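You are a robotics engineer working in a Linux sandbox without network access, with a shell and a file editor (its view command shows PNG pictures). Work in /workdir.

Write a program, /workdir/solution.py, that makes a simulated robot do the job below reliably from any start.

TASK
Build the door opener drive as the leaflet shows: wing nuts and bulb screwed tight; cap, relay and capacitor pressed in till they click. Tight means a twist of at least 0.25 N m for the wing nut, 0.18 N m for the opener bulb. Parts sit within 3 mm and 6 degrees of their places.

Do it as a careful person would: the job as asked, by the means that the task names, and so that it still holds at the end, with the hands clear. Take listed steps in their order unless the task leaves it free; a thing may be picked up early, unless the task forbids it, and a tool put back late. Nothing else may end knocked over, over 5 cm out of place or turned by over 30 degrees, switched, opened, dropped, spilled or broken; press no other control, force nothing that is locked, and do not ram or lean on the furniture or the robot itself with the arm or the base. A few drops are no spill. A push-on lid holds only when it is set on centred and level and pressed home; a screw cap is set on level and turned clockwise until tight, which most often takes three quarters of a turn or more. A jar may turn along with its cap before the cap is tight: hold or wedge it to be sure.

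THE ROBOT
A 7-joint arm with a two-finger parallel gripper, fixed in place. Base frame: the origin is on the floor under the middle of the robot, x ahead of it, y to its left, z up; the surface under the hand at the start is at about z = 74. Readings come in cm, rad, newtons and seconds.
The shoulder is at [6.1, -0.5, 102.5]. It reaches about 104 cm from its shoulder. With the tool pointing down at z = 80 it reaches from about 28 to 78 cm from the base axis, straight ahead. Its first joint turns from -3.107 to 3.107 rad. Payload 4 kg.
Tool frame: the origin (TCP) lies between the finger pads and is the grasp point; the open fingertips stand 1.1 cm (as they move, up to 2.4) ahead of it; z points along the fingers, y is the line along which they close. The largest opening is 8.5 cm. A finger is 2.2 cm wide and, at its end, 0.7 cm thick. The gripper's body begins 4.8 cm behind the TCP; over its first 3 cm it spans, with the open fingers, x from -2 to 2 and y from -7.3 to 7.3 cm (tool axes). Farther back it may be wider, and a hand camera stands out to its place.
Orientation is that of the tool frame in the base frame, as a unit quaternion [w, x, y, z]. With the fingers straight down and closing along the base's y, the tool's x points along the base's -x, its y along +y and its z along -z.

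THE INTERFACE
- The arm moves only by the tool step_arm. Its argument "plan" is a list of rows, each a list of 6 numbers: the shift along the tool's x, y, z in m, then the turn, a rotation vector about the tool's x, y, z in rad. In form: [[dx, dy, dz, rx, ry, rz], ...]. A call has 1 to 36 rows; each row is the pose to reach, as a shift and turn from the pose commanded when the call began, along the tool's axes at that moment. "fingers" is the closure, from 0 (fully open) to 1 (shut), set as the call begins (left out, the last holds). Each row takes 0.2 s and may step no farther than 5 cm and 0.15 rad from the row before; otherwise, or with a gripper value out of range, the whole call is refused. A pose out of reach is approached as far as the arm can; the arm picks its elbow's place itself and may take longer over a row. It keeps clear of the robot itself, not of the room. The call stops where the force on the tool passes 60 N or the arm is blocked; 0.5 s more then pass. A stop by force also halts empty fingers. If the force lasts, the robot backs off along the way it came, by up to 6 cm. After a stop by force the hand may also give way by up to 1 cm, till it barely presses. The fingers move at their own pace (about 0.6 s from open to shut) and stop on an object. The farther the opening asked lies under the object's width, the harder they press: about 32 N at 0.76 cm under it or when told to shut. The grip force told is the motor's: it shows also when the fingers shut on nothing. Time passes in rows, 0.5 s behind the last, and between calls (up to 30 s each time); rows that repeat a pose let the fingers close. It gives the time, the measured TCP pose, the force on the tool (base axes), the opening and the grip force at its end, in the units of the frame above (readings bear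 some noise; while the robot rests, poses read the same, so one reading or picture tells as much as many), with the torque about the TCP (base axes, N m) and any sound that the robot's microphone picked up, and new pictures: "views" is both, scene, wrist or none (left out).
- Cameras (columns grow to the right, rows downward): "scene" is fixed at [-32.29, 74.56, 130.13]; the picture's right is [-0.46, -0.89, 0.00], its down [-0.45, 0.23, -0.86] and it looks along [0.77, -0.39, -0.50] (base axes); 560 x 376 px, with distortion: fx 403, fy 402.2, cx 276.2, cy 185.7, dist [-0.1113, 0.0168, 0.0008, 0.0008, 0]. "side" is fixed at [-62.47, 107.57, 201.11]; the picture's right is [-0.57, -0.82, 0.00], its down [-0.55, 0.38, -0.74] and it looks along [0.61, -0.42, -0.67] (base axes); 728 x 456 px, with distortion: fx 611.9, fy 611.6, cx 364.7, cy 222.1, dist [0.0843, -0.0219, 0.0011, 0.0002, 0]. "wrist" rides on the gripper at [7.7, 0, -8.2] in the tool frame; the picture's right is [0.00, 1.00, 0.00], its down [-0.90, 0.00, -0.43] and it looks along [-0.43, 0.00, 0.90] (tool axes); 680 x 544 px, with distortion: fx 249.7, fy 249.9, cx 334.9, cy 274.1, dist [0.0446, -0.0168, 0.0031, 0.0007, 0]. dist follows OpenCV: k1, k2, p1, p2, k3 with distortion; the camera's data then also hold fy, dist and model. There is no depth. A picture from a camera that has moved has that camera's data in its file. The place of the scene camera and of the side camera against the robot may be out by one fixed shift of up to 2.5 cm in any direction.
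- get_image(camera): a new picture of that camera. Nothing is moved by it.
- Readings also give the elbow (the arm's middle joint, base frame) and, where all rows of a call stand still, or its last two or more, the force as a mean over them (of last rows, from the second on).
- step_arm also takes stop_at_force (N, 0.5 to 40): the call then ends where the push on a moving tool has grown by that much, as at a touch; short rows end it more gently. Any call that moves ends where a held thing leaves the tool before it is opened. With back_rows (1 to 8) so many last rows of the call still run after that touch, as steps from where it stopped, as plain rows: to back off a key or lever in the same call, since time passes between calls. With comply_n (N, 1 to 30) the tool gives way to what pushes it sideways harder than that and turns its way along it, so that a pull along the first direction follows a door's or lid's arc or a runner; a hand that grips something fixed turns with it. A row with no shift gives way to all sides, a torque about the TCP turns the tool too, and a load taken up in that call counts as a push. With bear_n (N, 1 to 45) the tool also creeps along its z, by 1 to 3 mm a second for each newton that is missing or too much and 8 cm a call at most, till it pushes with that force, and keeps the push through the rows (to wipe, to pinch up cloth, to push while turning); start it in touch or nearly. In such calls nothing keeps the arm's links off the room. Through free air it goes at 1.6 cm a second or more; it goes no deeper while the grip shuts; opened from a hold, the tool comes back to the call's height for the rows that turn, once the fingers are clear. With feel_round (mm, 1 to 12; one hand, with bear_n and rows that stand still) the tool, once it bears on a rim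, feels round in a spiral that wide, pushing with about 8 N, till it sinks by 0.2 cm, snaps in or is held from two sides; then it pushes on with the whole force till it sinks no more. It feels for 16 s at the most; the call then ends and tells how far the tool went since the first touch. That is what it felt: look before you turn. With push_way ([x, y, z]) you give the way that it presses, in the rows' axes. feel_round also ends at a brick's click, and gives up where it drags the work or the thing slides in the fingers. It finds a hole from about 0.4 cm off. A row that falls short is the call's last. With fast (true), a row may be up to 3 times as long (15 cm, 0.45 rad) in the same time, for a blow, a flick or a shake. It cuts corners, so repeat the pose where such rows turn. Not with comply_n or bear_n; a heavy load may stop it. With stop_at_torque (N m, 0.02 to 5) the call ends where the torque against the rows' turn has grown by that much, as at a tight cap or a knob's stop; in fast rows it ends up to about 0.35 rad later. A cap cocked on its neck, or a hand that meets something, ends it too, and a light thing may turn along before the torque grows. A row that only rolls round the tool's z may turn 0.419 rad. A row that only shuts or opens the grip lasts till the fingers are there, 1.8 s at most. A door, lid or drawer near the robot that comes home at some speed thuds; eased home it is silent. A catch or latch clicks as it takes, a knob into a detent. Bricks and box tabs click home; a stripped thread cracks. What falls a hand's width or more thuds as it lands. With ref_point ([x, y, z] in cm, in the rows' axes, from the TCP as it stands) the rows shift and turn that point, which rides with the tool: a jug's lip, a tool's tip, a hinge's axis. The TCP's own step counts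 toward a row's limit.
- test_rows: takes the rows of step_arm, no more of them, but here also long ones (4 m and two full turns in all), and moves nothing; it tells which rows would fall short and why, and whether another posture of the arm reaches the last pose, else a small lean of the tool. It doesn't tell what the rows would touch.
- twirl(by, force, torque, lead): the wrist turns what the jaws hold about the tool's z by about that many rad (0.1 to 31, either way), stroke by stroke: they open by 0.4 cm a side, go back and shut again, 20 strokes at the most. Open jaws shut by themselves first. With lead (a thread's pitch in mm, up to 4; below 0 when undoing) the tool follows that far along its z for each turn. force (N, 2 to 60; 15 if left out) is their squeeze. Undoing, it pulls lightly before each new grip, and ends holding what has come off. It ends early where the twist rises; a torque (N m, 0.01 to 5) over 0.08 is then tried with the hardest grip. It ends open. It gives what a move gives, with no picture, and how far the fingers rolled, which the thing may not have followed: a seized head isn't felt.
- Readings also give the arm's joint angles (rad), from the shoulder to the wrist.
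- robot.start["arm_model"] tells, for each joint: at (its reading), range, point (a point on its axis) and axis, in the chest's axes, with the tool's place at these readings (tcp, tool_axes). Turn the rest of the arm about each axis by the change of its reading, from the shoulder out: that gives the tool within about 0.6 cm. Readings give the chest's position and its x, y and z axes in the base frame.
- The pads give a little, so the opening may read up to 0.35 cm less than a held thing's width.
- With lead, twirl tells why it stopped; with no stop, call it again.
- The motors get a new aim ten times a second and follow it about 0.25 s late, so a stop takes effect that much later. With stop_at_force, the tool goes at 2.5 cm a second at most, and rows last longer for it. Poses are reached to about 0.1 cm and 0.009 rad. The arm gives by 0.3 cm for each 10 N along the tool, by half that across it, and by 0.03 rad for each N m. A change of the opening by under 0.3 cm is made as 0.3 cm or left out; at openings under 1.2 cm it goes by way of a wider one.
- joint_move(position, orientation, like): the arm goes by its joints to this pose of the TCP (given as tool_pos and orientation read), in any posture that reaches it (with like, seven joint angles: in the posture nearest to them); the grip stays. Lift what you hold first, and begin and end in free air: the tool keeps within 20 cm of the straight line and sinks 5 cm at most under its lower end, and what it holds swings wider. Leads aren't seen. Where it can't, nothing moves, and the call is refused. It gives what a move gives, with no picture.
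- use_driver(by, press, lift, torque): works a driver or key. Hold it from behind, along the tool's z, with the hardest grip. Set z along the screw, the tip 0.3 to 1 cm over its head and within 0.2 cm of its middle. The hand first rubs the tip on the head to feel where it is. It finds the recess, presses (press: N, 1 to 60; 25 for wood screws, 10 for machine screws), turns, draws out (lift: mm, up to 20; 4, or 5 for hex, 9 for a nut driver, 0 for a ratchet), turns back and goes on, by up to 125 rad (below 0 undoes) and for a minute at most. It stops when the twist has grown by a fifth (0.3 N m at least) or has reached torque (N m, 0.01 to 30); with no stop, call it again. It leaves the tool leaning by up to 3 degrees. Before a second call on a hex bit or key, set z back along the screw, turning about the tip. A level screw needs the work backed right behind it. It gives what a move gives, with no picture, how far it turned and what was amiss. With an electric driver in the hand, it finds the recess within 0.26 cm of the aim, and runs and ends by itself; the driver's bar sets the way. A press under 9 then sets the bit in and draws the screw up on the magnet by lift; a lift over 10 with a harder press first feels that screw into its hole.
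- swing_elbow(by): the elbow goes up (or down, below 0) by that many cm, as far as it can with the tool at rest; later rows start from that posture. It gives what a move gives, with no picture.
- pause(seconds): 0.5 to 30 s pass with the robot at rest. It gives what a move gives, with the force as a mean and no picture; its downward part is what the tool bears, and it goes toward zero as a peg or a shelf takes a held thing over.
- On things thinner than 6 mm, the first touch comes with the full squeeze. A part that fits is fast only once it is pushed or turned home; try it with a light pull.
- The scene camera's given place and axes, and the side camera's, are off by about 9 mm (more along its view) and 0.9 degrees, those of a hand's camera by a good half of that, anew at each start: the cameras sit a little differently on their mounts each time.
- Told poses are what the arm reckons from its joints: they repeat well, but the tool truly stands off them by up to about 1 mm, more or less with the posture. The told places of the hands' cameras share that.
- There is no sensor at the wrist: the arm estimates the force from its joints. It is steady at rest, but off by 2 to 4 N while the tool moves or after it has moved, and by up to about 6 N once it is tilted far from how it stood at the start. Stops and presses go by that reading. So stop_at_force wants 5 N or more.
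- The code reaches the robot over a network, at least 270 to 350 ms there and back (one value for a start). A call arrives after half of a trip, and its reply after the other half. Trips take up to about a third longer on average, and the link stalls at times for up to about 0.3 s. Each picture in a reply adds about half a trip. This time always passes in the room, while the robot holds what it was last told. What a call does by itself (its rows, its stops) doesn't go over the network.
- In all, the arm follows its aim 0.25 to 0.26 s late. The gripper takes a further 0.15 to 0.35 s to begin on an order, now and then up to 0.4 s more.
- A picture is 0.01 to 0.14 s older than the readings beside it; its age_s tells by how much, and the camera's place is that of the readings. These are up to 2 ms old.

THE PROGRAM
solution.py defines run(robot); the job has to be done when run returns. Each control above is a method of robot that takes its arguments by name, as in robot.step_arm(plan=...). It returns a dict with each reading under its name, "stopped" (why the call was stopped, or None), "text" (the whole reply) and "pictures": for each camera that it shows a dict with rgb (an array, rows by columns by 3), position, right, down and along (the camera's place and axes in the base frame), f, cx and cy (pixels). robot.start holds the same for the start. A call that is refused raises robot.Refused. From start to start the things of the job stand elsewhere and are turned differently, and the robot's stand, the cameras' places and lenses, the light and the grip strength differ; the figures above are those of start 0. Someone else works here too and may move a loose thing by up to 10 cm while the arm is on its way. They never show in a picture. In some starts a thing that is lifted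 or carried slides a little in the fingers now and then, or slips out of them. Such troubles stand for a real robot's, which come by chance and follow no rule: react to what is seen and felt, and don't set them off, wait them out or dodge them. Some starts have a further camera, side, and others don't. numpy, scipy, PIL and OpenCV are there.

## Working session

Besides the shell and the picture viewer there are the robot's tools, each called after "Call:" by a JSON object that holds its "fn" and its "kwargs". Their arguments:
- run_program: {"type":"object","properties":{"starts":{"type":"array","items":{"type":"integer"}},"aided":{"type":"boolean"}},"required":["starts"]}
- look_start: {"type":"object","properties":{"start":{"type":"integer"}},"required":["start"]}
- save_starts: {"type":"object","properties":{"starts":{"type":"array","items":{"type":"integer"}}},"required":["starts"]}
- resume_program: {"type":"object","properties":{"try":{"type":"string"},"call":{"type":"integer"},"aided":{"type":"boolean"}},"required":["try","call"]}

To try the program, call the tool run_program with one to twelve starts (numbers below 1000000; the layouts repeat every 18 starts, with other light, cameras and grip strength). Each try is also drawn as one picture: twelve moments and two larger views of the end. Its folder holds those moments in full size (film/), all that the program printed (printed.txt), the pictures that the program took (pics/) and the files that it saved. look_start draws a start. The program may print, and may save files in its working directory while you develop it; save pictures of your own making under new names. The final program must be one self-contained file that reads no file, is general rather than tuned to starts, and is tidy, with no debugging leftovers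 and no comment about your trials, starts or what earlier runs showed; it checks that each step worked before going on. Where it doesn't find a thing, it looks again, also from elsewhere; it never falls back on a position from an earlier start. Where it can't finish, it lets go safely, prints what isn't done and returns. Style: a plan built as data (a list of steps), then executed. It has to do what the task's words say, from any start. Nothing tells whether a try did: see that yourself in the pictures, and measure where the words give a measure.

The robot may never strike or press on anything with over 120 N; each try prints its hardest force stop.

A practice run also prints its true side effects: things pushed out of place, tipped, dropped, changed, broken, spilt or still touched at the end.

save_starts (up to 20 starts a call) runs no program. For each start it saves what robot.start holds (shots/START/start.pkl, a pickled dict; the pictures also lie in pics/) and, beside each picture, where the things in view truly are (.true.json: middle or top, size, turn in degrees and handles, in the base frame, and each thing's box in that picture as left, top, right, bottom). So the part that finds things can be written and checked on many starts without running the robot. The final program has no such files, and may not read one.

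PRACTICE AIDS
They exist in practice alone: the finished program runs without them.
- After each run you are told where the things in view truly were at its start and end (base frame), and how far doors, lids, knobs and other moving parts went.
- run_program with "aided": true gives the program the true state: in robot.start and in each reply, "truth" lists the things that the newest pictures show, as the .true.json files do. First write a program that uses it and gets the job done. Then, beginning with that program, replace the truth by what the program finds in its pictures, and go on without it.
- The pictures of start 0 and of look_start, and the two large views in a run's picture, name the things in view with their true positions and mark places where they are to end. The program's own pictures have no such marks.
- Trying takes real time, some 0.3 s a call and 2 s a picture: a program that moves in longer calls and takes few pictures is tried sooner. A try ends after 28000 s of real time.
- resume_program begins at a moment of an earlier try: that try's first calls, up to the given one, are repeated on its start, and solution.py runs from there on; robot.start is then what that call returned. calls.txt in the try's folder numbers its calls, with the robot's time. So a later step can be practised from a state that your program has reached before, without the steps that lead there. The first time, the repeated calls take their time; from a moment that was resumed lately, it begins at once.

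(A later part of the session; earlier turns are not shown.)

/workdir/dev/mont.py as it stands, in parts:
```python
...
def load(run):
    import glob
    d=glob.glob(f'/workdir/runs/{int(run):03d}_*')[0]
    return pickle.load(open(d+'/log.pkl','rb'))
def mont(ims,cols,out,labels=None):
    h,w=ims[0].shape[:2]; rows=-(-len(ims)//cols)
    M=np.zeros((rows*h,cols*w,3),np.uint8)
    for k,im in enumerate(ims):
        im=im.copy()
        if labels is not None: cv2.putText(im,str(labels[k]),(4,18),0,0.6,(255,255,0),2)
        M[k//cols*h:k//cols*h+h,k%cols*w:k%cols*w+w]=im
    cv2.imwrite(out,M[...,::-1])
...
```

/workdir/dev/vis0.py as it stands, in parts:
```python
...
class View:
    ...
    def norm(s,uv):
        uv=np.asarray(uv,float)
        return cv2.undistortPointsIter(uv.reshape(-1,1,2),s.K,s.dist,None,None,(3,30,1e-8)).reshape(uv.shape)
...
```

Call:
{"fn": "run_program", "kwargs": {"starts": [0,1,2,3,4,5,6,7,8], "aided": true}}

```text
start 0: the program ran to its end; ended at 163 s after 44 calls; force stops 0; side effects: none; picture: runs/026_start0/film.png
truly, at the start (base frame, cm): flanged bearing middle [27.2, 35.0, 75.0], turned 139.0 degrees; flanged bearing middle [30.5, 53.8, 75.0], turned -141.0 degrees; drive shaft middle [34.3, 62.6, 80.4], turned -45.0 degrees; nylon gear middle [22.2, 48.1, 75.6], turned -57.0 degrees; shaft spacer middle [25.9, 56.7, 74.6], turned -46.0 degrees; bearing bridge middle [20.8, 66.8, 75.3], turned 45.0 degrees; chain sprocket middle [86.0, 23.8, 74.8], turned 173.0 degrees; control board middle [76.5, 38.7, 74.8], turned 48.0 degrees; wing nut middle [73.8, 9.5, 75.0], turned -16.0 degrees; wing nut middle [62.0, 6.1, 75.0], turned -3.0 degrees; shaft cap middle [56.1, 14.5, 74.8], turned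 127.0 degrees; motor capacitor middle [38.2, 22.2, 75.7], turned 173.0 degrees; motor relay middle [52.5, 6.6, 75.5], turned 165.0 degrees; opener bulb middle [46.3, 15.0, 75.9], turned -107.0 degrees; opener chassis middle [44.5, 37.5, 78.6], turned -45.0 degrees
truly, at the end (base frame, cm): flanged bearing middle [27.2, 35.0, 75.0], turned 139.0 degrees; flanged bearing middle [30.5, 53.8, 75.0], turned -141.0 degrees; drive shaft middle [34.3, 62.6, 80.4], turned -45.0 degrees; nylon gear middle [22.2, 48.1, 75.6], turned -57.0 degrees; shaft spacer middle [25.9, 56.7, 74.6], turned -46.0 degrees; bearing bridge middle [20.8, 66.8, 75.3], turned 45.0 degrees; chain sprocket middle [86.0, 23.8, 74.8], turned 173.0 degrees; control board middle [76.5, 38.7, 74.8], turned 48.0 degrees; wing nut middle [73.8, 9.5, 75.0], turned -16.0 degrees; wing nut middle [62.0, 6.1, 75.0], turned -3.0 degrees; shaft cap middle [56.1, 14.5, 74.8], turned 127.0 degrees; motor capacitor middle [38.2, 22.2, 75.7], turned 173.0 degrees; motor relay middle [52.5, 6.6, 75.5], turned 165.0 degrees; opener bulb middle [46.3, 15.0, 75.9], turned -107.0 degrees
44 50.90650296211243

start 1: the program ran to its end; ended at 196 s after 46 calls; force stops 0; side effects: none; picture: runs/026_start1/film.png
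truly, at the start (base frame, cm): flanged bearing middle [74.4, 5.6, 75.0], turned 109.0 degrees; flanged bearing middle [66.1, 1.9, 75.0], turned 13.0 degrees; drive shaft middle [80.3, -16.6, 80.4], turned -135.0 degrees; nylon gear middle [52.6, -4.1, 75.6], turned -117.0 degrees; shaft spacer middle [67.4, -7.1, 74.6], turned 91.0 degrees; bearing bridge middle [84.5, -3.2, 75.3], turned -45.0 degrees; chain sprocket middle [25.5, -34.4, 74.8], turned 76.0 degrees; control board middle [33.8, -55.2, 75.1], turned -59.0 degrees; wing nut middle [20.3, -55.0, 75.0], turned -113.0 degrees; wing nut middle [47.8, -56.8, 75.0], turned -123.0 degrees; shaft cap middle [38.0, -22.0, 74.8], turned -101.0 degrees; motor capacitor middle [22.8, -61.5, 75.7], turned -123.0 degrees; motor relay middle [40.1, -64.5, 75.5], turned 94.0 degrees; opener bulb middle [35.1, -41.3, 75.9], turned -155.0 degrees
truly, at the end (base frame, cm): flanged bearing middle [74.4, 5.6, 75.0], turned 109.0 degrees; flanged bearing middle [66.1, 1.9, 75.0], turned 13.0 degrees; drive shaft middle [80.3, -16.6, 80.4], turned -135.0 degrees; nylon gear middle [52.6, -4.1, 75.6], turned -117.0 degrees; shaft spacer middle [67.4, -7.1, 74.6], turned 91.0 degrees; bearing bridge middle [84.5, -3.2, 75.3], turned -45.0 degrees; chain sprocket middle [25.5, -34.4, 74.8], turned 76.0 degrees; control board middle [33.8, -55.2, 75.1], turned -59.0 degrees; wing nut middle [20.3, -55.0, 75.0], turned -113.0 degrees; wing nut middle [47.8, -56.8, 75.0], turned -123.0 degrees; shaft cap middle [38.0, -22.0, 74.8], turned -101.0 degrees; motor capacitor middle [22.8, -61.5, 75.7], turned -123.0 degrees; motor relay middle [40.1, -64.5, 75.5], turned 94.0 degrees; opener bulb middle [35.1, -41.3, 75.9],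 turned -155.0 degrees
46 61.23119759559631

start 2: the program ran to its end; ended at 181 s after 44 calls; force stops 0; side effects: none; picture: runs/026_start2/film.png
truly, at the start (base frame, cm): flanged bearing middle [67.5, -3.0, 75.0], turned 120.0 degrees; flanged bearing middle [41.7, -11.2, 75.0], turned -161.0 degrees; drive shaft middle [73.2, -16.6, 80.4], turned -135.0 degrees; nylon gear middle [68.9, 9.0, 75.6], turned -48.0 degrees; shaft spacer middle [49.2, -4.0, 74.6], turned -37.0 degrees; bearing bridge middle [77.4, -3.2, 75.3], turned -45.0 degrees; chain sprocket middle [40.0, -73.5, 74.8], turned 39.0 degrees; control board middle [36.7, -54.6, 75.8], turned -143.0 degrees; wing nut middle [28.7, -26.7, 75.0], turned 18.0 degrees; wing nut middle [48.4, -46.9, 75.0], turned -137.0 degrees; shaft cap middle [33.7, -46.6, 74.8], turned 94.0 degrees; motor capacitor middle [23.0, -38.1, 75.7], turned -166.0 degrees; motor relay middle [7.9, -55.4, 75.5], turned -89.0 degrees; opener bulb middle [11.1, -35.6, 75.9], turned 149.0 degrees; opener chassis middle [48.1, -26.9, 78.6], turned -135.0 degrees
truly, at the end (base frame, cm): flanged bearing middle [67.5, -3.0, 75.0], turned 120.0 degrees; flanged bearing middle [41.7, -11.2, 75.0], turned -161.0 degrees; drive shaft middle [73.2, -16.6, 80.4], turned -135.0 degrees; nylon gear middle [68.9, 9.0, 75.6], turned -48.0 degrees; shaft spacer middle [49.2, -4.0, 74.6], turned -37.0 degrees; bearing bridge middle [77.4, -3.2, 75.3], turned -45.0 degrees; chain sprocket middle [40.0, -73.5, 74.8], turned 39.0 degrees; control board middle [36.7, -54.6, 75.8], turned -143.0 degrees; wing nut middle [28.7, -26.7, 75.0], turned 18.0 degrees; wing nut middle [48.4, -46.9, 75.0],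 turned -137.0 degrees; shaft cap middle [33.7, -46.6, 74.8], turned 94.0 degrees; motor capacitor middle [23.0, -38.1, 75.7], turned -166.0 degrees; motor relay middle [7.9, -55.4, 75.5], turned -89.0 degrees; opener bulb middle [11.1, -35.6, 75.9], turned 149.0 degrees
44 52.78862261772156

start 3: the program ran to its end; ended at 181 s after 44 calls; force stops 0; side effects: none; picture: runs/026_start3/film.png
truly, at the start (base frame, cm): flanged bearing middle [10.7, 46.4, 75.0], turned 59.0 degrees; flanged bearing middle [35.3, 25.3, 75.0], turned 42.0 degrees; drive shaft middle [37.8, 59.1, 80.4], turned -45.0 degrees; nylon gear middle [10.1, 66.5, 75.6], turned -68.0 degrees; shaft spacer middle [29.1, 32.8, 74.6], turned 0.0 degrees; bearing bridge middle [24.6, 62.9, 75.3], turned 50.0 degrees; chain sprocket middle [63.3, -0.8, 74.8], turned -121.0 degrees; control board middle [76.4, -8.9, 74.8], turned -123.0 degrees; wing nut middle [61.8, 13.1, 75.0], turned 38.0 degrees; wing nut middle [74.2, 8.8, 75.0], turned -179.0 degrees; shaft cap middle [78.0, 25.0, 74.8], turned -11.0 degrees; motor capacitor middle [82.1, 36.6, 75.7], turned 87.0 degrees; motor relay middle [75.7, 1.9, 75.5], turned -168.0 degrees; opener bulb middle [43.0, 15.5, 75.9], turned 132.0 degrees; opener chassis middle [48.1, 34.0, 78.6], turned -45.0 degrees
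truly, at the end (base frame, cm): flanged bearing middle [10.7, 46.4, 75.0], turned 59.0 degrees; flanged bearing middle [35.3, 25.3, 75.0], turned 42.0 degrees; drive shaft middle [37.8, 59.1, 80.4], turned -45.0 degrees; nylon gear middle [10.1, 66.5, 75.6], turned -68.0 degrees; shaft spacer middle [29.1, 32.8, 74.6], turned 0.0 degrees; bearing bridge middle [24.6, 62.9, 75.3], turned 50.0 degrees; chain sprocket middle [63.3, -0.8, 74.8], turned -121.0 degrees; control board middle [76.4, -8.9, 74.8], turned -123.0 degrees; wing nut middle [61.8, 13.1, 75.0], turned 38.0 degrees; wing nut middle [74.2, 8.8, 75.0], turned -179.0 degrees; shaft cap middle [78.0, 25.0, 74.8], turned -11.0 degrees; motor capacitor middle [82.1, 36.6, 75.7], turned 87.0 degrees; motor relay middle [75.7, 1.9, 75.5], turned -168.0 degrees; opener bulb middle [43.0, 15.5, 75.9], turned 132.0 degrees
44 54.71642017364502

start 4: the program ran to its end; ended at 218 s after 46 calls; force stops 0; side effects: none; picture: runs/026_start4/film.png
truly, at the start (base frame, cm): flanged bearing middle [21.5, 36.9, 75.0], turned -20.0 degrees; flanged bearing middle [7.3, 70.0, 75.0], turned 34.0 degrees; drive shaft middle [30.7, 66.1, 80.4], turned -45.0 degrees; nylon gear middle [13.2, 55.3, 75.6], turned -14.0 degrees; shaft spacer middle [45.6, 58.6, 74.6], turned -84.0 degrees; bearing bridge middle [17.3, 70.4, 75.3], turned 45.0 degrees; chain sprocket middle [57.3, 27.7, 74.8], turned -139.0 degrees; control board middle [63.5, 7.2, 74.8], turned -54.0 degrees; wing nut middle [51.6, 4.6, 75.0], turned 49.0 degrees; wing nut middle [59.4, 19.5, 75.0], turned 137.0 degrees; shaft cap middle [41.2, 17.2, 74.8], turned 87.0 degrees; motor capacitor middle [73.6, 12.9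, 75.7], turned -14.0 degrees; motor relay middle [68.3, 16.8, 75.5], turned -135.0 degrees; opener bulb middle [51.2, 14.0, 75.9], turned -62.0 degrees
truly, at the end (base frame, cm): flanged bearing middle [21.5, 36.9, 75.0], turned -20.0 degrees; flanged bearing middle [7.3, 70.0, 75.0], turned 34.0 degrees; drive shaft middle [30.7, 66.1, 80.4], turned -45.0 degrees; nylon gear middle [13.2, 55.3, 75.6], turned -14.0 degrees; shaft spacer middle [45.6, 58.6, 74.6], turned -84.0 degrees; bearing bridge middle [17.3, 70.4, 75.3], turned 45.0 degrees; chain sprocket middle [57.3, 27.7, 74.8], turned -139.0 degrees; control board middle [63.5, 7.2, 74.8], turned -54.0 degrees; wing nut middle [51.6, 4.6, 75.0], turned 49.0 degrees; wing nut middle [59.4, 19.5, 75.0], turned 137.0 degrees; shaft cap middle [41.2, 17.2, 74.8], turned 87.0 degrees; motor capacitor middle [73.6, 12.9, 75.7], turned -14.0 degrees; motor relay middle [68.3, 16.8, 75.5], turned -135.0 degrees; opener bulb middle [51.2, 14.0, 75.9], turned -62.0 degrees
46 61.99345827102661

start 5: the program ran to its end; ended at 184 s after 46 calls; force stops 0; side effects: none; picture: runs/026_start5/film.png
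truly, at the start (base frame, cm): flanged bearing middle [22.7, 43.0, 75.0], turned 102.0 degrees; flanged bearing middle [43.1, 60.5, 75.0], turned -41.0 degrees; drive shaft middle [37.8, 59.0, 80.4], turned -45.0 degrees; nylon gear middle [28.7, 51.8, 75.6], turned 19.0 degrees; shaft spacer middle [13.2, 63.2, 74.6], turned 59.0 degrees; bearing bridge middle [24.4, 63.3, 75.3], turned 45.0 degrees; chain sprocket middle [63.9, 39.8, 74.8], turned 45.0 degrees; control board middle [73.3, 10.0, 74.8], turned -6.0 degrees; wing nut middle [48.7, 9.3, 75.0], turned 137.0 degrees; wing nut middle [37.7, 18.6, 75.0], turned 130.0 degrees; shaft cap middle [57.2, -2.8, 74.8], turned 69.0 degrees; motor capacitor middle [62.1, 4.1, 75.7], turned -97.0 degrees; motor relay middle [79.3, -2.5, 75.5], turned -159.0 degrees; opener bulb middle [85.3, 26.9, 75.9], turned 171.0 degrees
truly, at the end (base frame, cm): flanged bearing middle [22.7, 43.0, 75.0], turned 102.0 degrees; flanged bearing middle [43.1, 60.5, 75.0], turned -41.0 degrees; drive shaft middle [37.8, 59.0, 80.4], turned -45.0 degrees; nylon gear middle [28.7, 51.8, 75.6], turned 19.0 degrees; shaft spacer middle [13.2, 63.2, 74.6], turned 59.0 degrees; bearing bridge middle [24.4, 63.3, 75.3], turned 45.0 degrees; chain sprocket middle [63.9, 39.8, 74.8], turned 45.0 degrees; control board middle [73.3, 10.0, 74.8], turned -6.0 degrees; wing nut middle [48.7, 9.3, 75.0], turned 137.0 degrees; wing nut middle [37.7, 18.6, 75.0], turned 130.0 degrees; shaft cap middle [57.2, -2.8, 74.8], turned 69.0 degrees; motor capacitor middle [62.1, 4.1, 75.7], turned -97.0 degrees; motor relay middle [79.3, -2.5, 75.5], turned -159.0 degrees; opener bulb middle [85.3, 26.9, 75.9], turned 171.0 degrees
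46 55.581202030181885

start 6: the program ran to its end; ended at 141 s after 44 calls; force stops 0; side effects: none; picture: runs/026_start6/film.png
truly, at the start (base frame, cm): flanged bearing middle [20.4, 52.0, 75.0], turned 19.0 degrees; flanged bearing middle [23.1, 58.1, 75.0], turned -53.0 degrees; drive shaft middle [30.7, 66.1, 80.4], turned -45.0 degrees; nylon gear middle [47.0, 56.5, 75.6], turned 68.0 degrees; shaft spacer middle [29.1, 58.6, 74.6], turned -38.0 degrees; bearing bridge middle [17.3, 70.4, 75.3], turned 45.0 degrees; chain sprocket middle [60.0, 45.9, 74.8], turned 107.0 degrees; control board middle [77.7, 10.4, 74.8], turned -169.0 degrees; wing nut middle [81.6, 37.9, 75.0], turned -94.0 degrees; wing nut middle [57.4, 18.5, 75.0], turned -153.0 degrees; shaft cap middle [73.7, 0.1, 74.8], turned -36.0 degrees; motor capacitor middle [42.2, 18.2, 75.7], turned -159.0 degrees; motor relay middle [66.0, 37.4, 75.5], turned 103.0 degrees; opener bulb middle [60.8, 5.9, 75.9], turned -132.0 degrees; opener chassis middle [41.0, 41.0, 78.6], turned -45.0 degrees
truly, at the end (base frame, cm): flanged bearing middle [20.4, 52.0, 75.0], turned 19.0 degrees; flanged bearing middle [23.1, 58.1, 75.0], turned -53.0 degrees; drive shaft middle [30.7, 66.1, 80.4], turned -45.0 degrees; nylon gear middle [47.0, 56.5, 75.6], turned 68.0 degrees; shaft spacer middle [29.1, 58.6, 74.6], turned -38.0 degrees; bearing bridge middle [17.3, 70.4, 75.3], turned 45.0 degrees; chain sprocket middle [60.0, 45.9, 74.8], turned 107.0 degrees; control board middle [77.7, 10.4, 74.8], turned -169.0 degrees; wing nut middle [81.6, 37.9, 75.0], turned -94.0 degrees; wing nut middle [57.4, 18.5, 75.0], turned -153.0 degrees; shaft cap middle [73.7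, 0.1, 74.8], turned -36.0 degrees; motor capacitor middle [42.2, 18.2, 75.7], turned -159.0 degrees; motor relay middle [66.0, 37.4, 75.5], turned 103.0 degrees; opener bulb middle [60.8, 5.9, 75.9], turned -132.0 degrees
44 45.316473960876465

start 7: the program ran to its end; ended at 163 s after 44 calls; force stops 0; side effects: none; picture: runs/026_start7/film.png
truly, at the start (base frame, cm): flanged bearing middle [34.2, 27.5, 75.0], turned -98.0 degrees; flanged bearing middle [33.4, 19.6, 75.0], turned -141.0 degrees; drive shaft middle [30.8, 66.1, 80.4], turned -45.0 degrees; nylon gear middle [17.1, 41.9, 75.6], turned -76.0 degrees; shaft spacer middle [29.9, 73.0, 74.6], turned 133.0 degrees; bearing bridge middle [17.3, 70.4, 75.3], turned 45.0 degrees; chain sprocket middle [43.2, 16.8, 74.8], turned 86.0 degrees; control board middle [57.4, 23.1, 74.8], turned 110.0 degrees; wing nut middle [72.3, 31.3, 75.0], turned 56.0 degrees; wing nut middle [47.5, 7.9, 75.0], turned 168.0 degrees; shaft cap middle [63.5, 17.2, 74.8], turned 54.0 degrees; motor capacitor middle [53.8, 3.3, 75.7], turned -85.0 degrees; motor relay middle [59.7, 11.3, 75.5], turned 167.0 degrees; opener bulb middle [83.3, 34.8, 75.9], turned -127.0 degrees; opener chassis middle [41.0, 41.0, 78.6], turned -45.0 degrees
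truly, at the end (base frame, cm): flanged bearing middle [34.2, 27.5, 75.0], turned -98.0 degrees; flanged bearing middle [33.4, 19.6, 75.0], turned -141.0 degrees; drive shaft middle [30.8, 66.1, 80.4], turned -45.0 degrees; nylon gear middle [17.1, 41.9, 75.6], turned -76.0 degrees; shaft spacer middle [29.9, 73.0, 74.6], turned 133.0 degrees; bearing bridge middle [17.3, 70.4, 75.3], turned 45.0 degrees; chain sprocket middle [43.2, 16.8, 74.8], turned 86.0 degrees; control board middle [57.4, 23.1, 74.8], turned 110.0 degrees; wing nut middle [72.3, 31.3, 75.0], turned 56.0 degrees; wing nut middle [47.5, 7.9, 75.0], turned 168.0 degrees; shaft cap middle [63.5, 17.2, 74.8], turned 54.0 degrees; motor capacitor middle [53.8, 3.3, 75.7], turned -85.0 degrees; motor relay middle [59.7, 11.3, 75.5], turned 167.0 degrees; opener bulb middle [83.3, 34.8, 75.9], turned -127.0 degrees
44 52.20541000366211

start 8: the program ran to its end; ended at 194 s after 44 calls; force stops 0; side effects: none; picture: runs/026_start8/film.png
truly, at the start (base frame, cm): flanged bearing middle [33.4, 71.9, 75.0], turned 180.0 degrees; flanged bearing middle [35.9, 19.8, 75.0], turned -16.0 degrees; drive shaft middle [30.8, 59.0, 80.4], turned -45.0 degrees; nylon gear middle [12.8, 38.2, 75.6], turned -90.0 degrees; shaft spacer middle [15.1, 51.4, 74.6], turned 9.0 degrees; bearing bridge middle [17.3, 63.3, 75.3], turned 45.0 degrees; chain sprocket middle [66.8, -12.2, 74.8], turned -152.0 degrees; control board middle [62.0, 3.9, 74.8], turned -58.0 degrees; wing nut middle [76.8, 29.6, 75.0], turned -103.0 degrees; wing nut middle [70.7, 0.8, 75.0], turned -135.0 degrees; shaft cap middle [64.2, 14.3, 74.8], turned -137.0 degrees; motor capacitor middle [57.6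, 18.9, 75.7], turned 34.0 degrees; motor relay middle [64.9, 29.6, 75.5], turned -143.0 degrees; opener bulb middle [42.7, 9.1, 75.9], turned 142.0 degrees; opener chassis middle [41.0, 33.9, 78.6], turned -45.0 degrees; leaflet middle [58.9, 58.2, 87.3], turned -39.0 degrees
truly, at the end (base frame, cm): flanged bearing middle [33.4, 71.9, 75.0], turned 180.0 degrees; flanged bearing middle [35.9, 19.8, 75.0], turned -16.0 degrees; drive shaft middle [30.8, 59.0, 80.4], turned -45.0 degrees; nylon gear middle [12.8, 38.2, 75.6], turned -90.0 degrees; shaft spacer middle [15.1, 51.4, 74.6], turned 9.0 degrees; bearing bridge middle [17.3, 63.3, 75.3], turned 45.0 degrees; chain sprocket middle [66.8, -12.2, 74.8], turned -152.0 degrees; control board middle [62.0, 3.9, 74.8], turned -58.0 degrees; wing nut middle [76.8, 29.6, 75.0], turned -103.0 degrees; wing nut middle [70.7, 0.8, 75.0], turned -135.0 degrees; shaft cap middle [64.2, 14.3, 74.8], turned -137.0 degrees; motor capacitor middle [57.6, 18.9, 75.7], turned 34.0 degrees; motor relay middle [64.9, 29.6, 75.5], turned -143.0 degrees; opener bulb middle [42.7, 9.1, 75.9], turned 142.0 degrees
44 57.86951541900635
```

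Call:
{"fn": "run_program", "kwargs": {"starts": [9,10,11,12,13,14,15,16,17], "aided": true}}

```text
start 9: the program ran to its end; ended at 166 s after 44 calls; force stops 0; side effects: none; picture: runs/027_start9/film.png
truly, at the start (base frame, cm): flanged bearing middle [17.3, 81.8, 75.0], turned 160.0 degrees; flanged bearing middle [2.8, 54.3, 75.0], turned 108.0 degrees; drive shaft middle [23.7, 66.1, 80.4], turned -45.0 degrees; nylon gear middle [10.9, 50.1, 75.6], turned -64.0 degrees; shaft spacer middle [18.8, 36.5, 74.6], turned 137.0 degrees; bearing bridge middle [10.3, 70.2, 75.3], turned 52.0 degrees; chain sprocket middle [51.6, 22.6, 74.8], turned -141.0 degrees; control board middle [81.4, 36.2, 74.8], turned 79.0 degrees; wing nut middle [59.2, -2.1, 75.0], turned 9.0 degrees; wing nut middle [44.0, 15.3, 75.0], turned 135.0 degrees; shaft cap middle [71.1, 9.1, 74.8], turned 132.0 degrees; motor capacitor middle [43.9, 6.4, 75.7], turned -44.0 degrees; motor relay middle [28.1, 25.8, 75.5], turned 86.0 degrees; opener bulb middle [45.7, 50.2, 75.9], turned -177.0 degrees
truly, at the end (base frame, cm): flanged bearing middle [17.3, 81.8, 75.0], turned 160.0 degrees; flanged bearing middle [2.8, 54.3, 75.0], turned 108.0 degrees; drive shaft middle [23.7, 66.1, 80.4], turned -45.0 degrees; nylon gear middle [10.9, 50.1, 75.6], turned -64.0 degrees; shaft spacer middle [18.8, 36.5, 74.6], turned 137.0 degrees; bearing bridge middle [10.3, 70.2, 75.3], turned 52.0 degrees; chain sprocket middle [51.6, 22.6, 74.8], turned -141.0 degrees; control board middle [81.4, 36.2, 74.8], turned 79.0 degrees; wing nut middle [59.2, -2.1, 75.0], turned 9.0 degrees; wing nut middle [44.0, 15.3, 75.0], turned 135.0 degrees; shaft cap middle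 [71.1, 9.1, 74.8], turned 132.0 degrees; motor capacitor middle [43.9, 6.4, 75.7], turned -44.0 degrees; motor relay middle [28.1, 25.8, 75.5], turned 86.0 degrees; opener bulb middle [45.7, 50.2, 75.9], turned -177.0 degrees
44 49.030235290527344

start 10: the program ran to its end; ended at 157 s after 46 calls; force stops 0; side effects: none; picture: runs/027_start10/film.png
truly, at the start (base frame, cm): flanged bearing middle [16.9, 61.0, 75.0], turned 29.0 degrees; flanged bearing middle [7.5, 62.8, 75.0], turned 162.0 degrees; drive shaft middle [30.7, 66.1, 80.4], turned -45.0 degrees; nylon gear middle [34.1, 77.5, 75.6], turned -94.0 degrees; shaft spacer middle [14.0, 55.9, 74.6], turned 121.0 degrees; bearing bridge middle [17.3, 70.4, 75.3], turned 45.0 degrees; chain sprocket middle [54.8, 48.3, 74.8], turned -162.0 degrees; control board middle [74.6, 17.2, 78.1], turned 114.0 degrees; wing nut middle [63.4, 36.9, 75.0], turned -51.0 degrees; wing nut middle [59.2, 5.3, 75.0], turned -161.0 degrees; shaft cap middle [56.2, 28.0, 74.8], turned 142.0 degrees; motor capacitor middle [39.3, 19.4, 75.7], turned 45.0 degrees; motor relay middle [69.3, 9.5, 75.5], turned -67.0 degrees; opener bulb middle [72.2, 33.8, 75.9], turned 86.0 degrees; opener chassis middle [41.0, 41.0, 78.6], turned -45.0 degrees
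truly, at the end (base frame, cm): flanged bearing middle [16.9, 61.0, 75.0], turned 29.0 degrees; flanged bearing middle [7.5, 62.8, 75.0], turned 162.0 degrees; drive shaft middle [30.7, 66.1, 80.4], turned -45.0 degrees; nylon gear middle [34.1, 77.5, 75.6], turned -94.0 degrees; shaft spacer middle [14.0, 55.9, 74.6], turned 121.0 degrees; bearing bridge middle [17.3, 70.4, 75.3], turned 45.0 degrees; chain sprocket middle [54.8, 48.3, 74.8], turned -162.0 degrees; control board middle [74.6, 17.2, 78.1], turned 114.0 degrees; wing nut middle [63.4, 36.9, 75.0], turned -51.0 degrees; wing nut middle [59.2, 5.3, 75.0], turned -161.0 degrees; shaft cap middle [56.2, 28.0, 74.8], turned 142.0 degrees; motor capacitor middle [39.3, 19.4, 75.7], turned 45.0 degrees; motor relay middle [69.3, 9.5, 75.5], turned -67.0 degrees; opener bulb middle [72.2, 33.8, 75.9], turned 86.0 degrees
46 46.1121621131897

start 11: the program ran to its end; ended at 173 s after 44 calls; force stops 0; side effects: none; picture: runs/027_start11/film.png
truly, at the start (base frame, cm): flanged bearing middle [10.2, 41.9, 75.0], turned 28.0 degrees; flanged bearing middle [18.4, 72.4, 75.0], turned -76.0 degrees; drive shaft middle [34.3, 62.6, 80.4], turned -45.0 degrees; nylon gear middle [18.4, 51.8, 75.6], turned -8.0 degrees; shaft spacer middle [26.5, 32.3, 74.6], turned 143.0 degrees; bearing bridge middle [20.9, 66.8, 75.3], turned 45.0 degrees; chain sprocket middle [59.3, 5.9, 74.8], turned 66.0 degrees; control board middle [68.4, 15.0, 74.8], turned -60.0 degrees; wing nut middle [61.4, 21.2, 75.0], turned -124.0 degrees; wing nut middle [45.5, 12.5, 75.0], turned 122.0 degrees; shaft cap middle [68.1, -0.6, 74.8], turned -9.0 degrees; motor capacitor middle [55.3, 13.1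, 75.7], turned 39.0 degrees; motor relay middle [87.2, 26.3, 75.5], turned -127.0 degrees; opener bulb middle [73.8, 27.2, 75.9], turned 108.0 degrees; opener chassis middle [44.5, 37.5, 78.6], turned -45.0 degrees
truly, at the end (base frame, cm): flanged bearing middle [10.2, 41.9, 75.0], turned 28.0 degrees; flanged bearing middle [18.4, 72.4, 75.0], turned -76.0 degrees; drive shaft middle [34.3, 62.6, 80.4], turned -45.0 degrees; nylon gear middle [18.4, 51.8, 75.6], turned -8.0 degrees; shaft spacer middle [26.5, 32.3, 74.6], turned 143.0 degrees; bearing bridge middle [20.9, 66.8, 75.3], turned 45.0 degrees; chain sprocket middle [59.3, 5.9, 74.8], turned 66.0 degrees; control board middle [68.4, 15.0, 74.8], turned -60.0 degrees; wing nut middle [61.4, 21.2, 75.0], turned -124.0 degrees; wing nut middle [45.5, 12.5, 75.0], turned 122.0 degrees; shaft cap middle [68.1, -0.6, 74.8], turned -9.0 degrees; motor capacitor middle [55.3, 13.1, 75.7], turned 39.0 degrees; motor relay middle [87.2, 26.3, 75.5], turned -127.0 degrees; opener bulb middle [73.8, 27.2, 75.9], turned 108.0 degrees
44 47.85504865646362

start 12: the program crashed; ended at 117 s after 28 calls; force stops 0; side effects: none; picture: runs/027_start12/film.png
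truly, at the start (base frame, cm): flanged bearing middle [39.4, 60.8, 75.0], turned -174.0 degrees; flanged bearing middle [24.0, 57.3, 75.0], turned -178.0 degrees; drive shaft middle [30.7, 59.1, 80.4], turned -45.0 degrees; nylon gear middle [28.4, 23.3, 75.6], turned -85.0 degrees; shaft spacer middle [5.2, 47.9, 74.6], turned -64.0 degrees; bearing bridge middle [17.3, 63.3, 75.3], turned 45.0 degrees; chain sprocket middle [53.4, 46.3, 74.8], turned -171.0 degrees; control board middle [61.8, 28.2, 74.9], turned 46.0 degrees; wing nut middle [58.1, 12.0, 75.0], turned 135.0 degrees; wing nut middle [68.4, 6.5, 75.0], turned -48.0 degrees; shaft cap middle [81.9, 1.1, 74.8], turned -69.0 degrees; motor capacitor middle [79.4, 15.0, 75.7], turned -6.0 degrees; motor relay middle [43.4, 7.9, 75.5], turned -10.0 degrees; opener bulb middle [53.8, 2.7, 75.9], turned 48.0 degrees; opener chassis middle [41.0, 34.0, 78.6], turned -45.0 degrees
truly, at the end (base frame, cm): flanged bearing middle [39.4, 60.8, 75.0], turned -174.0 degrees; flanged bearing middle [24.0, 57.3, 75.0], turned -178.0 degrees; drive shaft middle [30.7, 59.1, 80.4], turned -45.0 degrees; nylon gear middle [28.4, 23.3, 75.6], turned -85.0 degrees; shaft spacer middle [5.2, 47.9, 74.6], turned -64.0 degrees; bearing bridge middle [17.3, 63.3, 75.3], turned 45.0 degrees; chain sprocket middle [53.4, 46.3, 74.8], turned -171.0 degrees; control board middle [61.8, 28.2, 74.9], turned 46.0 degrees; wing nut middle [58.1, 12.0, 75.0], turned 135.0 degrees; wing nut middle [68.4, 6.5, 75.0], turned -48.0 degrees; shaft cap middle [81.9, 1.1, 74.8], turned -69.0 degrees; motor capacitor middle [79.4, 15.0, 75.7], turned -6.0 degrees; motor relay middle [43.4, 7.9, 75.5], turned -10.0 degrees; opener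 bulb middle [53.8, 2.7, 75.9], turned 48.0 degrees; opener chassis middle [41.0, 34.0, 78.6], turned -45.0 degrees; leaflet middle [63.2, 60.9, 87.3], turned -53.0 degrees
Traceback (most recent call last):
  File "<string>", line 37, in run
  File "<string>", line 19, in look
ValueError: min() iterable argument is empty

start 13: the program ran to its end; ended at 201 s after 46 calls; force stops 0; side effects: none; picture: runs/027_start13/film.png
truly, at the start (base frame, cm): flanged bearing middle [27.0, 78.1, 75.0], turned 62.0 degrees; flanged bearing middle [17.5, 34.2, 75.0], turned -172.0 degrees; drive shaft middle [23.7, 66.1, 80.4], turned -45.0 degrees; nylon gear middle [-0.3, 46.0, 75.6], turned 111.0 degrees; shaft spacer middle [11.4, 42.1, 74.6], turned -90.0 degrees; bearing bridge middle [10.2, 70.4, 75.3], turned 45.0 degrees; chain sprocket middle [54.3, 15.7, 74.8], turned -53.0 degrees; control board middle [70.6, 7.1, 74.8], turned -32.0 degrees; wing nut middle [63.3, 18.6, 75.0], turned -54.0 degrees; wing nut middle [48.3, 12.1, 75.0], turned 164.0 degrees; shaft cap middle [22.0, 30.0, 74.8], turned -105.0 degrees; motor capacitor middle [53.2, 6.3, 75.7], turned -138.0 degrees; motor relay middle [48.7, 1.3, 75.5], turned -52.0 degrees; opener bulb middle [67.7, 29.9, 75.9], turned 8.0 degrees
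truly, at the end (base frame, cm): flanged bearing middle [27.0, 78.1, 75.0], turned 62.0 degrees; flanged bearing middle [17.5, 34.2, 75.0], turned -172.0 degrees; drive shaft middle [23.7, 66.1, 80.4], turned -45.0 degrees; nylon gear middle [-0.3, 46.0, 75.6], turned 111.0 degrees; shaft spacer middle [11.4, 42.1, 74.6], turned -90.0 degrees; bearing bridge middle [10.2, 70.4, 75.3], turned 45.0 degrees; chain sprocket middle [54.3, 15.7, 74.8], turned -53.0 degrees; control board middle [70.6, 7.1, 74.8], turned -32.0 degrees; wing nut middle [63.3, 18.6, 75.0], turned -54.0 degrees; wing nut middle [48.3, 12.1, 75.0], turned 164.0 degrees; shaft cap middle [22.0, 30.0, 74.8], turned -105.0 degrees; motor capacitor middle [53.2, 6.3, 75.7], turned -138.0 degrees; motor relay middle [48.7, 1.3, 75.5], turned -52.0 degrees; opener bulb middle [67.7, 29.9, 75.9], turned 8.0 degrees
46 58.0946524143219

start 14: the program ran to its end; ended at 174 s after 46 calls; force stops 0; side effects: none; picture: runs/027_start14/film.png
truly, at the start (base frame, cm): flanged bearing middle [35.4, 20.4, 75.0], turned -66.0 degrees; flanged bearing middle [24.8, 44.3, 75.0], turned -108.0 degrees; drive shaft middle [37.8, 59.0, 80.4], turned -45.0 degrees; nylon gear middle [33.2, 51.5, 75.6], turned 125.0 degrees; shaft spacer middle [37.9, 66.5, 74.6], turned 121.0 degrees; bearing bridge middle [24.4, 63.3, 75.3], turned 45.0 degrees; chain sprocket middle [38.3, 14.5, 74.8], turned 159.0 degrees; control board middle [80.9, 19.0, 74.9], turned -62.0 degrees; wing nut middle [72.0, -5.4, 75.0], turned 31.0 degrees; wing nut middle [64.1, 16.0, 75.0], turned -46.0 degrees; shaft cap middle [47.5, 13.3, 74.8], turned 149.0 degrees; motor capacitor middle [65.2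, 9.0, 75.7], turned -124.0 degrees; motor relay middle [73.3, 11.1, 75.5], turned 170.0 degrees; opener bulb middle [87.2, 0.9, 75.9], turned 104.0 degrees; opener chassis middle [48.1, 33.9, 78.6], turned -45.0 degrees
truly, at the end (base frame, cm): flanged bearing middle [35.4, 20.4, 75.0], turned -66.0 degrees; flanged bearing middle [24.8, 44.3, 75.0], turned -108.0 degrees; drive shaft middle [37.8, 59.0, 80.4], turned -45.0 degrees; nylon gear middle [33.2, 51.5, 75.6], turned 125.0 degrees; shaft spacer middle [37.9, 66.5, 74.6], turned 121.0 degrees; bearing bridge middle [24.4, 63.3, 75.3], turned 45.0 degrees; chain sprocket middle [38.3, 14.5, 74.8], turned 159.0 degrees; control board middle [80.9, 19.0, 74.9], turned -62.0 degrees; wing nut middle [72.0, -5.4, 75.0], turned 31.0 degrees; wing nut middle [64.1, 16.0, 75.0], turned -46.0 degrees; shaft cap middle [47.5, 13.3, 74.8], turned 149.0 degrees; motor capacitor middle [65.2, 9.0, 75.7], turned -124.0 degrees; motor relay middle [73.3, 11.1, 75.5], turned 170.0 degrees; opener bulb middle [87.2, 0.9, 75.9], turned 104.0 degrees
46 50.941736459732056

start 15: the program ran to its end; ended at 192 s after 46 calls; force stops 0; side effects: none; picture: runs/027_start15/film.png
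truly, at the start (base frame, cm): flanged bearing middle [25.9, 35.6, 75.0], turned -32.0 degrees; flanged bearing middle [12.8, 49.4, 75.0], turned -82.0 degrees; drive shaft middle [27.2, 69.6, 80.4], turned -45.0 degrees; nylon gear middle [10.3, 58.2, 75.6], turned -8.0 degrees; shaft spacer middle [3.2, 63.9, 74.6], turned 151.0 degrees; bearing bridge middle [13.8, 73.9, 75.3], turned 45.0 degrees; chain sprocket middle [59.7, 42.8, 74.8], turned -29.0 degrees; control board middle [73.4, 27.1, 75.1], turned 31.0 degrees; wing nut middle [39.8, 22.5, 75.0], turned 75.0 degrees; wing nut middle [46.3, 23.9, 75.0], turned -42.0 degrees; shaft cap middle [60.3, 7.0, 74.8], turned 179.0 degrees; motor capacitor middle [58.8, 15.2, 75.7], turned 138.0 degrees; motor relay middle [40.7, 15.5, 75.5], turned -30.0 degrees; opener bulb middle [41.6, 60.5, 75.9], turned 97.0 degrees
truly, at the end (base frame, cm): flanged bearing middle [25.9, 35.6, 75.0], turned -32.0 degrees; flanged bearing middle [12.8, 49.4, 75.0], turned -82.0 degrees; drive shaft middle [27.2, 69.6, 80.4], turned -45.0 degrees; nylon gear middle [10.3, 58.2, 75.6], turned -8.0 degrees; shaft spacer middle [3.2, 63.9, 74.6], turned 151.0 degrees; bearing bridge middle [13.8, 73.9, 75.3], turned 45.0 degrees; chain sprocket middle [59.7, 42.8, 74.8], turned -29.0 degrees; control board middle [73.4, 27.1, 75.1], turned 31.0 degrees; wing nut middle [39.8, 22.5, 75.0], turned 75.0 degrees; wing nut middle [46.3, 23.9, 75.0], turned -42.0 degrees; shaft cap middle [60.3, 7.0, 74.8], turned 179.0 degrees; motor capacitor middle [58.8, 15.2, 75.7], turned 138.0 degrees; motor relay middle [40.7, 15.5, 75.5], turned -30.0 degrees; opener bulb middle [41.6, 60.5, 75.9], turned 97.0 degrees
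46 55.81237721443176

start 16: the program crashed; ended at 101 s after 28 calls; force stops 0; side effects: none; picture: runs/027_start16/film.png
truly, at the start (base frame, cm): flanged bearing middle [13.8, 46.6, 75.0], turned 129.0 degrees; flanged bearing middle [-0.3, 52.7, 75.0], turned 160.0 degrees; drive shaft middle [27.2, 62.6, 80.4], turned -45.0 degrees; nylon gear middle [20.0, 30.4, 75.6], turned -53.0 degrees; shaft spacer middle [21.0, 49.8, 74.6], turned 11.0 degrees; bearing bridge middle [13.8, 66.8, 75.3], turned 45.0 degrees; chain sprocket middle [68.3, 8.9, 74.8], turned -131.0 degrees; control board middle [54.2, 40.1, 75.2], turned -28.0 degrees; wing nut middle [51.4, 7.5, 75.0], turned -133.0 degrees; wing nut middle [36.0, 16.9, 75.0], turned 68.0 degrees; shaft cap middle [58.2, 18.3, 74.8], turned 53.0 degrees; motor capacitor middle [56.4, 28.0, 75.7], turned 37.0 degrees; motor relay middle [57.0, -0.1, 75.5], turned 9.0 degrees; opener bulb middle [47.5, 16.1, 75.9], turned 138.0 degrees; opener chassis middle [37.5, 37.5, 78.6], turned -45.0 degrees; leaflet middle [56.1, 62.7, 87.3], turned -42.0 degrees
truly, at the end (base frame, cm): flanged bearing middle [13.8, 46.6, 75.0], turned 129.0 degrees; flanged bearing middle [-0.3, 52.7, 75.0], turned 160.0 degrees; drive shaft middle [27.2, 62.6, 80.4], turned -45.0 degrees; nylon gear middle [20.0, 30.4, 75.6], turned -53.0 degrees; shaft spacer middle [21.0, 49.8, 74.6], turned 11.0 degrees; bearing bridge middle [13.8, 66.8, 75.3], turned 45.0 degrees; chain sprocket middle [68.3, 8.9, 74.8], turned -131.0 degrees; control board middle [54.2, 40.1, 75.2], turned -28.0 degrees; wing nut middle [51.4, 7.5, 75.0], turned -133.0 degrees; wing nut middle [36.0, 16.9, 75.0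], turned 68.0 degrees; shaft cap middle [58.2, 18.3, 74.8], turned 53.0 degrees; motor capacitor middle [56.4, 28.0, 75.7], turned 37.0 degrees; motor relay middle [57.0, -0.1, 75.5], turned 9.0 degrees; opener bulb middle [47.5, 16.1, 75.9], turned 138.0 degrees; opener chassis middle [37.5, 37.5, 78.6], turned -45.0 degrees; leaflet middle [56.1, 62.7, 87.3], turned -42.0 degrees
Traceback (most recent call last):
  File "<string>", line 37, in run
  File "<string>", line 19, in look
ValueError: min() iterable argument is empty

start 17: the program ran to its end; ended at 183 s after 44 calls; force stops 0; side effects: none; picture: runs/027_start17/film.png
truly, at the start (base frame, cm): flanged bearing middle [17.2, 57.8, 75.0], turned -169.0 degrees; flanged bearing middle [24.9, 56.7, 75.0], turned -62.0 degrees; drive shaft middle [30.7, 66.1, 80.4], turned -45.0 degrees; nylon gear middle [39.2, 78.0, 75.6], turned -162.0 degrees; shaft spacer middle [6.5, 66.2, 74.6], turned -171.0 degrees; bearing bridge middle [17.3, 70.4, 75.3], turned 45.0 degrees; chain sprocket middle [58.6, -0.7, 74.8], turned -130.0 degrees; control board middle [65.4, 14.2, 74.8], turned 45.0 degrees; wing nut middle [59.8, 46.8, 75.0], turned -83.0 degrees; wing nut middle [35.8, 25.3, 75.0], turned 82.0 degrees; shaft cap middle [43.6, 19.0, 74.8], turned 179.0 degrees; motor capacitor middle [76.1, 36.3, 75.7], turned -56.0 degrees; motor relay middle [45.5, 13.6, 75.5], turned -162.0 degrees; opener bulb middle [71.5, 8.2, 75.9], turned -165.0 degrees
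truly, at the end (base frame, cm): flanged bearing middle [17.2, 57.8, 75.0], turned -169.0 degrees; flanged bearing middle [24.9, 56.7, 75.0], turned -62.0 degrees; drive shaft middle [30.7, 66.1, 80.4], turned -45.0 degrees; nylon gear middle [39.2, 78.0, 75.6], turned -162.0 degrees; shaft spacer middle [6.5, 66.2, 74.6], turned -171.0 degrees; bearing bridge middle [17.3, 70.4, 75.3], turned 45.0 degrees; chain sprocket middle [58.6, -0.7, 74.8], turned -130.0 degrees; control board middle [65.4, 14.2, 74.8], turned 45.0 degrees; wing nut middle [59.8, 46.8, 75.0], turned -83.0 degrees; wing nut middle [35.8, 25.3, 75.0], turned 82.0 degrees; shaft cap middle [43.6, 19.0, 74.8], turned 179.0 degrees; motor capacitor middle [76.1, 36.3, 75.7], turned -56.0 degrees; motor relay middle [45.5, 13.6, 75.5], turned -162.0 degrees; opener bulb middle [71.5, 8.2, 75.9], turned -165.0 degrees
44 51.99088740348816
```

```bash
cd /workdir; ls src dev; ls runs/02[67]_*/log.pkl | wc -l; du -sh runs; df -h /workdir | tail -1
cat > dev/data.py <<'E'
import pickle,glob,numpy as np,cv2
def survey(s):
    f=sorted(glob.glob(f'/workdir/runs/02[6-9]_start{s}/log.pkl'))
    return pickle.load(open(f[-1],'rb'))
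def things(L):
    T={}
    for r in L:
        for t in r.get('truth') or []: T[(t['name'],round(t['centre'][0]),round(t['centre'][1]))]=t
    return list(T.values())
def crop(im,c,h,size=260):
    k=size/2/h
    return cv2.warpAffine(im,np.array([[k,0,size/2-k*c[0]],[0,k,size/2-k*c[1]]]),(size,size),flags=cv2.INTER_CUBIC),k
E
python3 - <<'E'
import sys; sys.path.insert(0,'/workdir/dev')
from data import *; from mont import mont
ims=[];lab=[]
for name,starts in (('board',[0,1,2,3,10,15,14,5]),('bulb',[0,6,8,9]),('capacitor',[0,6,8,9])):
  for s in starts:
    L=survey(s); best=None
    for r in L[10:]:
        for t in r['truth']:
            if name in t['name']:
                d=np.linalg.norm(np.array(t['centre'])-r['pictures']['wrist']['position'])
                if best is None or d<best[0]: best=(d,r,t)
    d,r,t=best; p=r['pictures']['wrist']; c=(np.array(t['centre'])-p['position'])@np.array([p['right'],p['down'],p['along']]).T
    ims.append(crop(p['rgb'],(p['cx']+250*c[0]/c[2],p['cy']+250*c[1]/c[2]),250/d*(8 if name=='board' else 6),380)[0]); lab.append(f"{s} tilt {t['tilt']}")
mont(ims,4,'/workdir/pics/a.png',lab)
E
```

```text
dev:
collect.py
fit0.py
lib0.py
m4.pkl
mont.py
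pr.py
rec.py
t1.py
t10.py
t2.py
t3.py
t4.py
t5.py
t6.py
t7.py
t8.py
t9.py
truth.py
vis0.py
ws.py

src:
a_geometry.py
b_hand.py
f_arm.py
16
1.3G	runs
/dev/vda        252G  2.7G   79G   4% /
```

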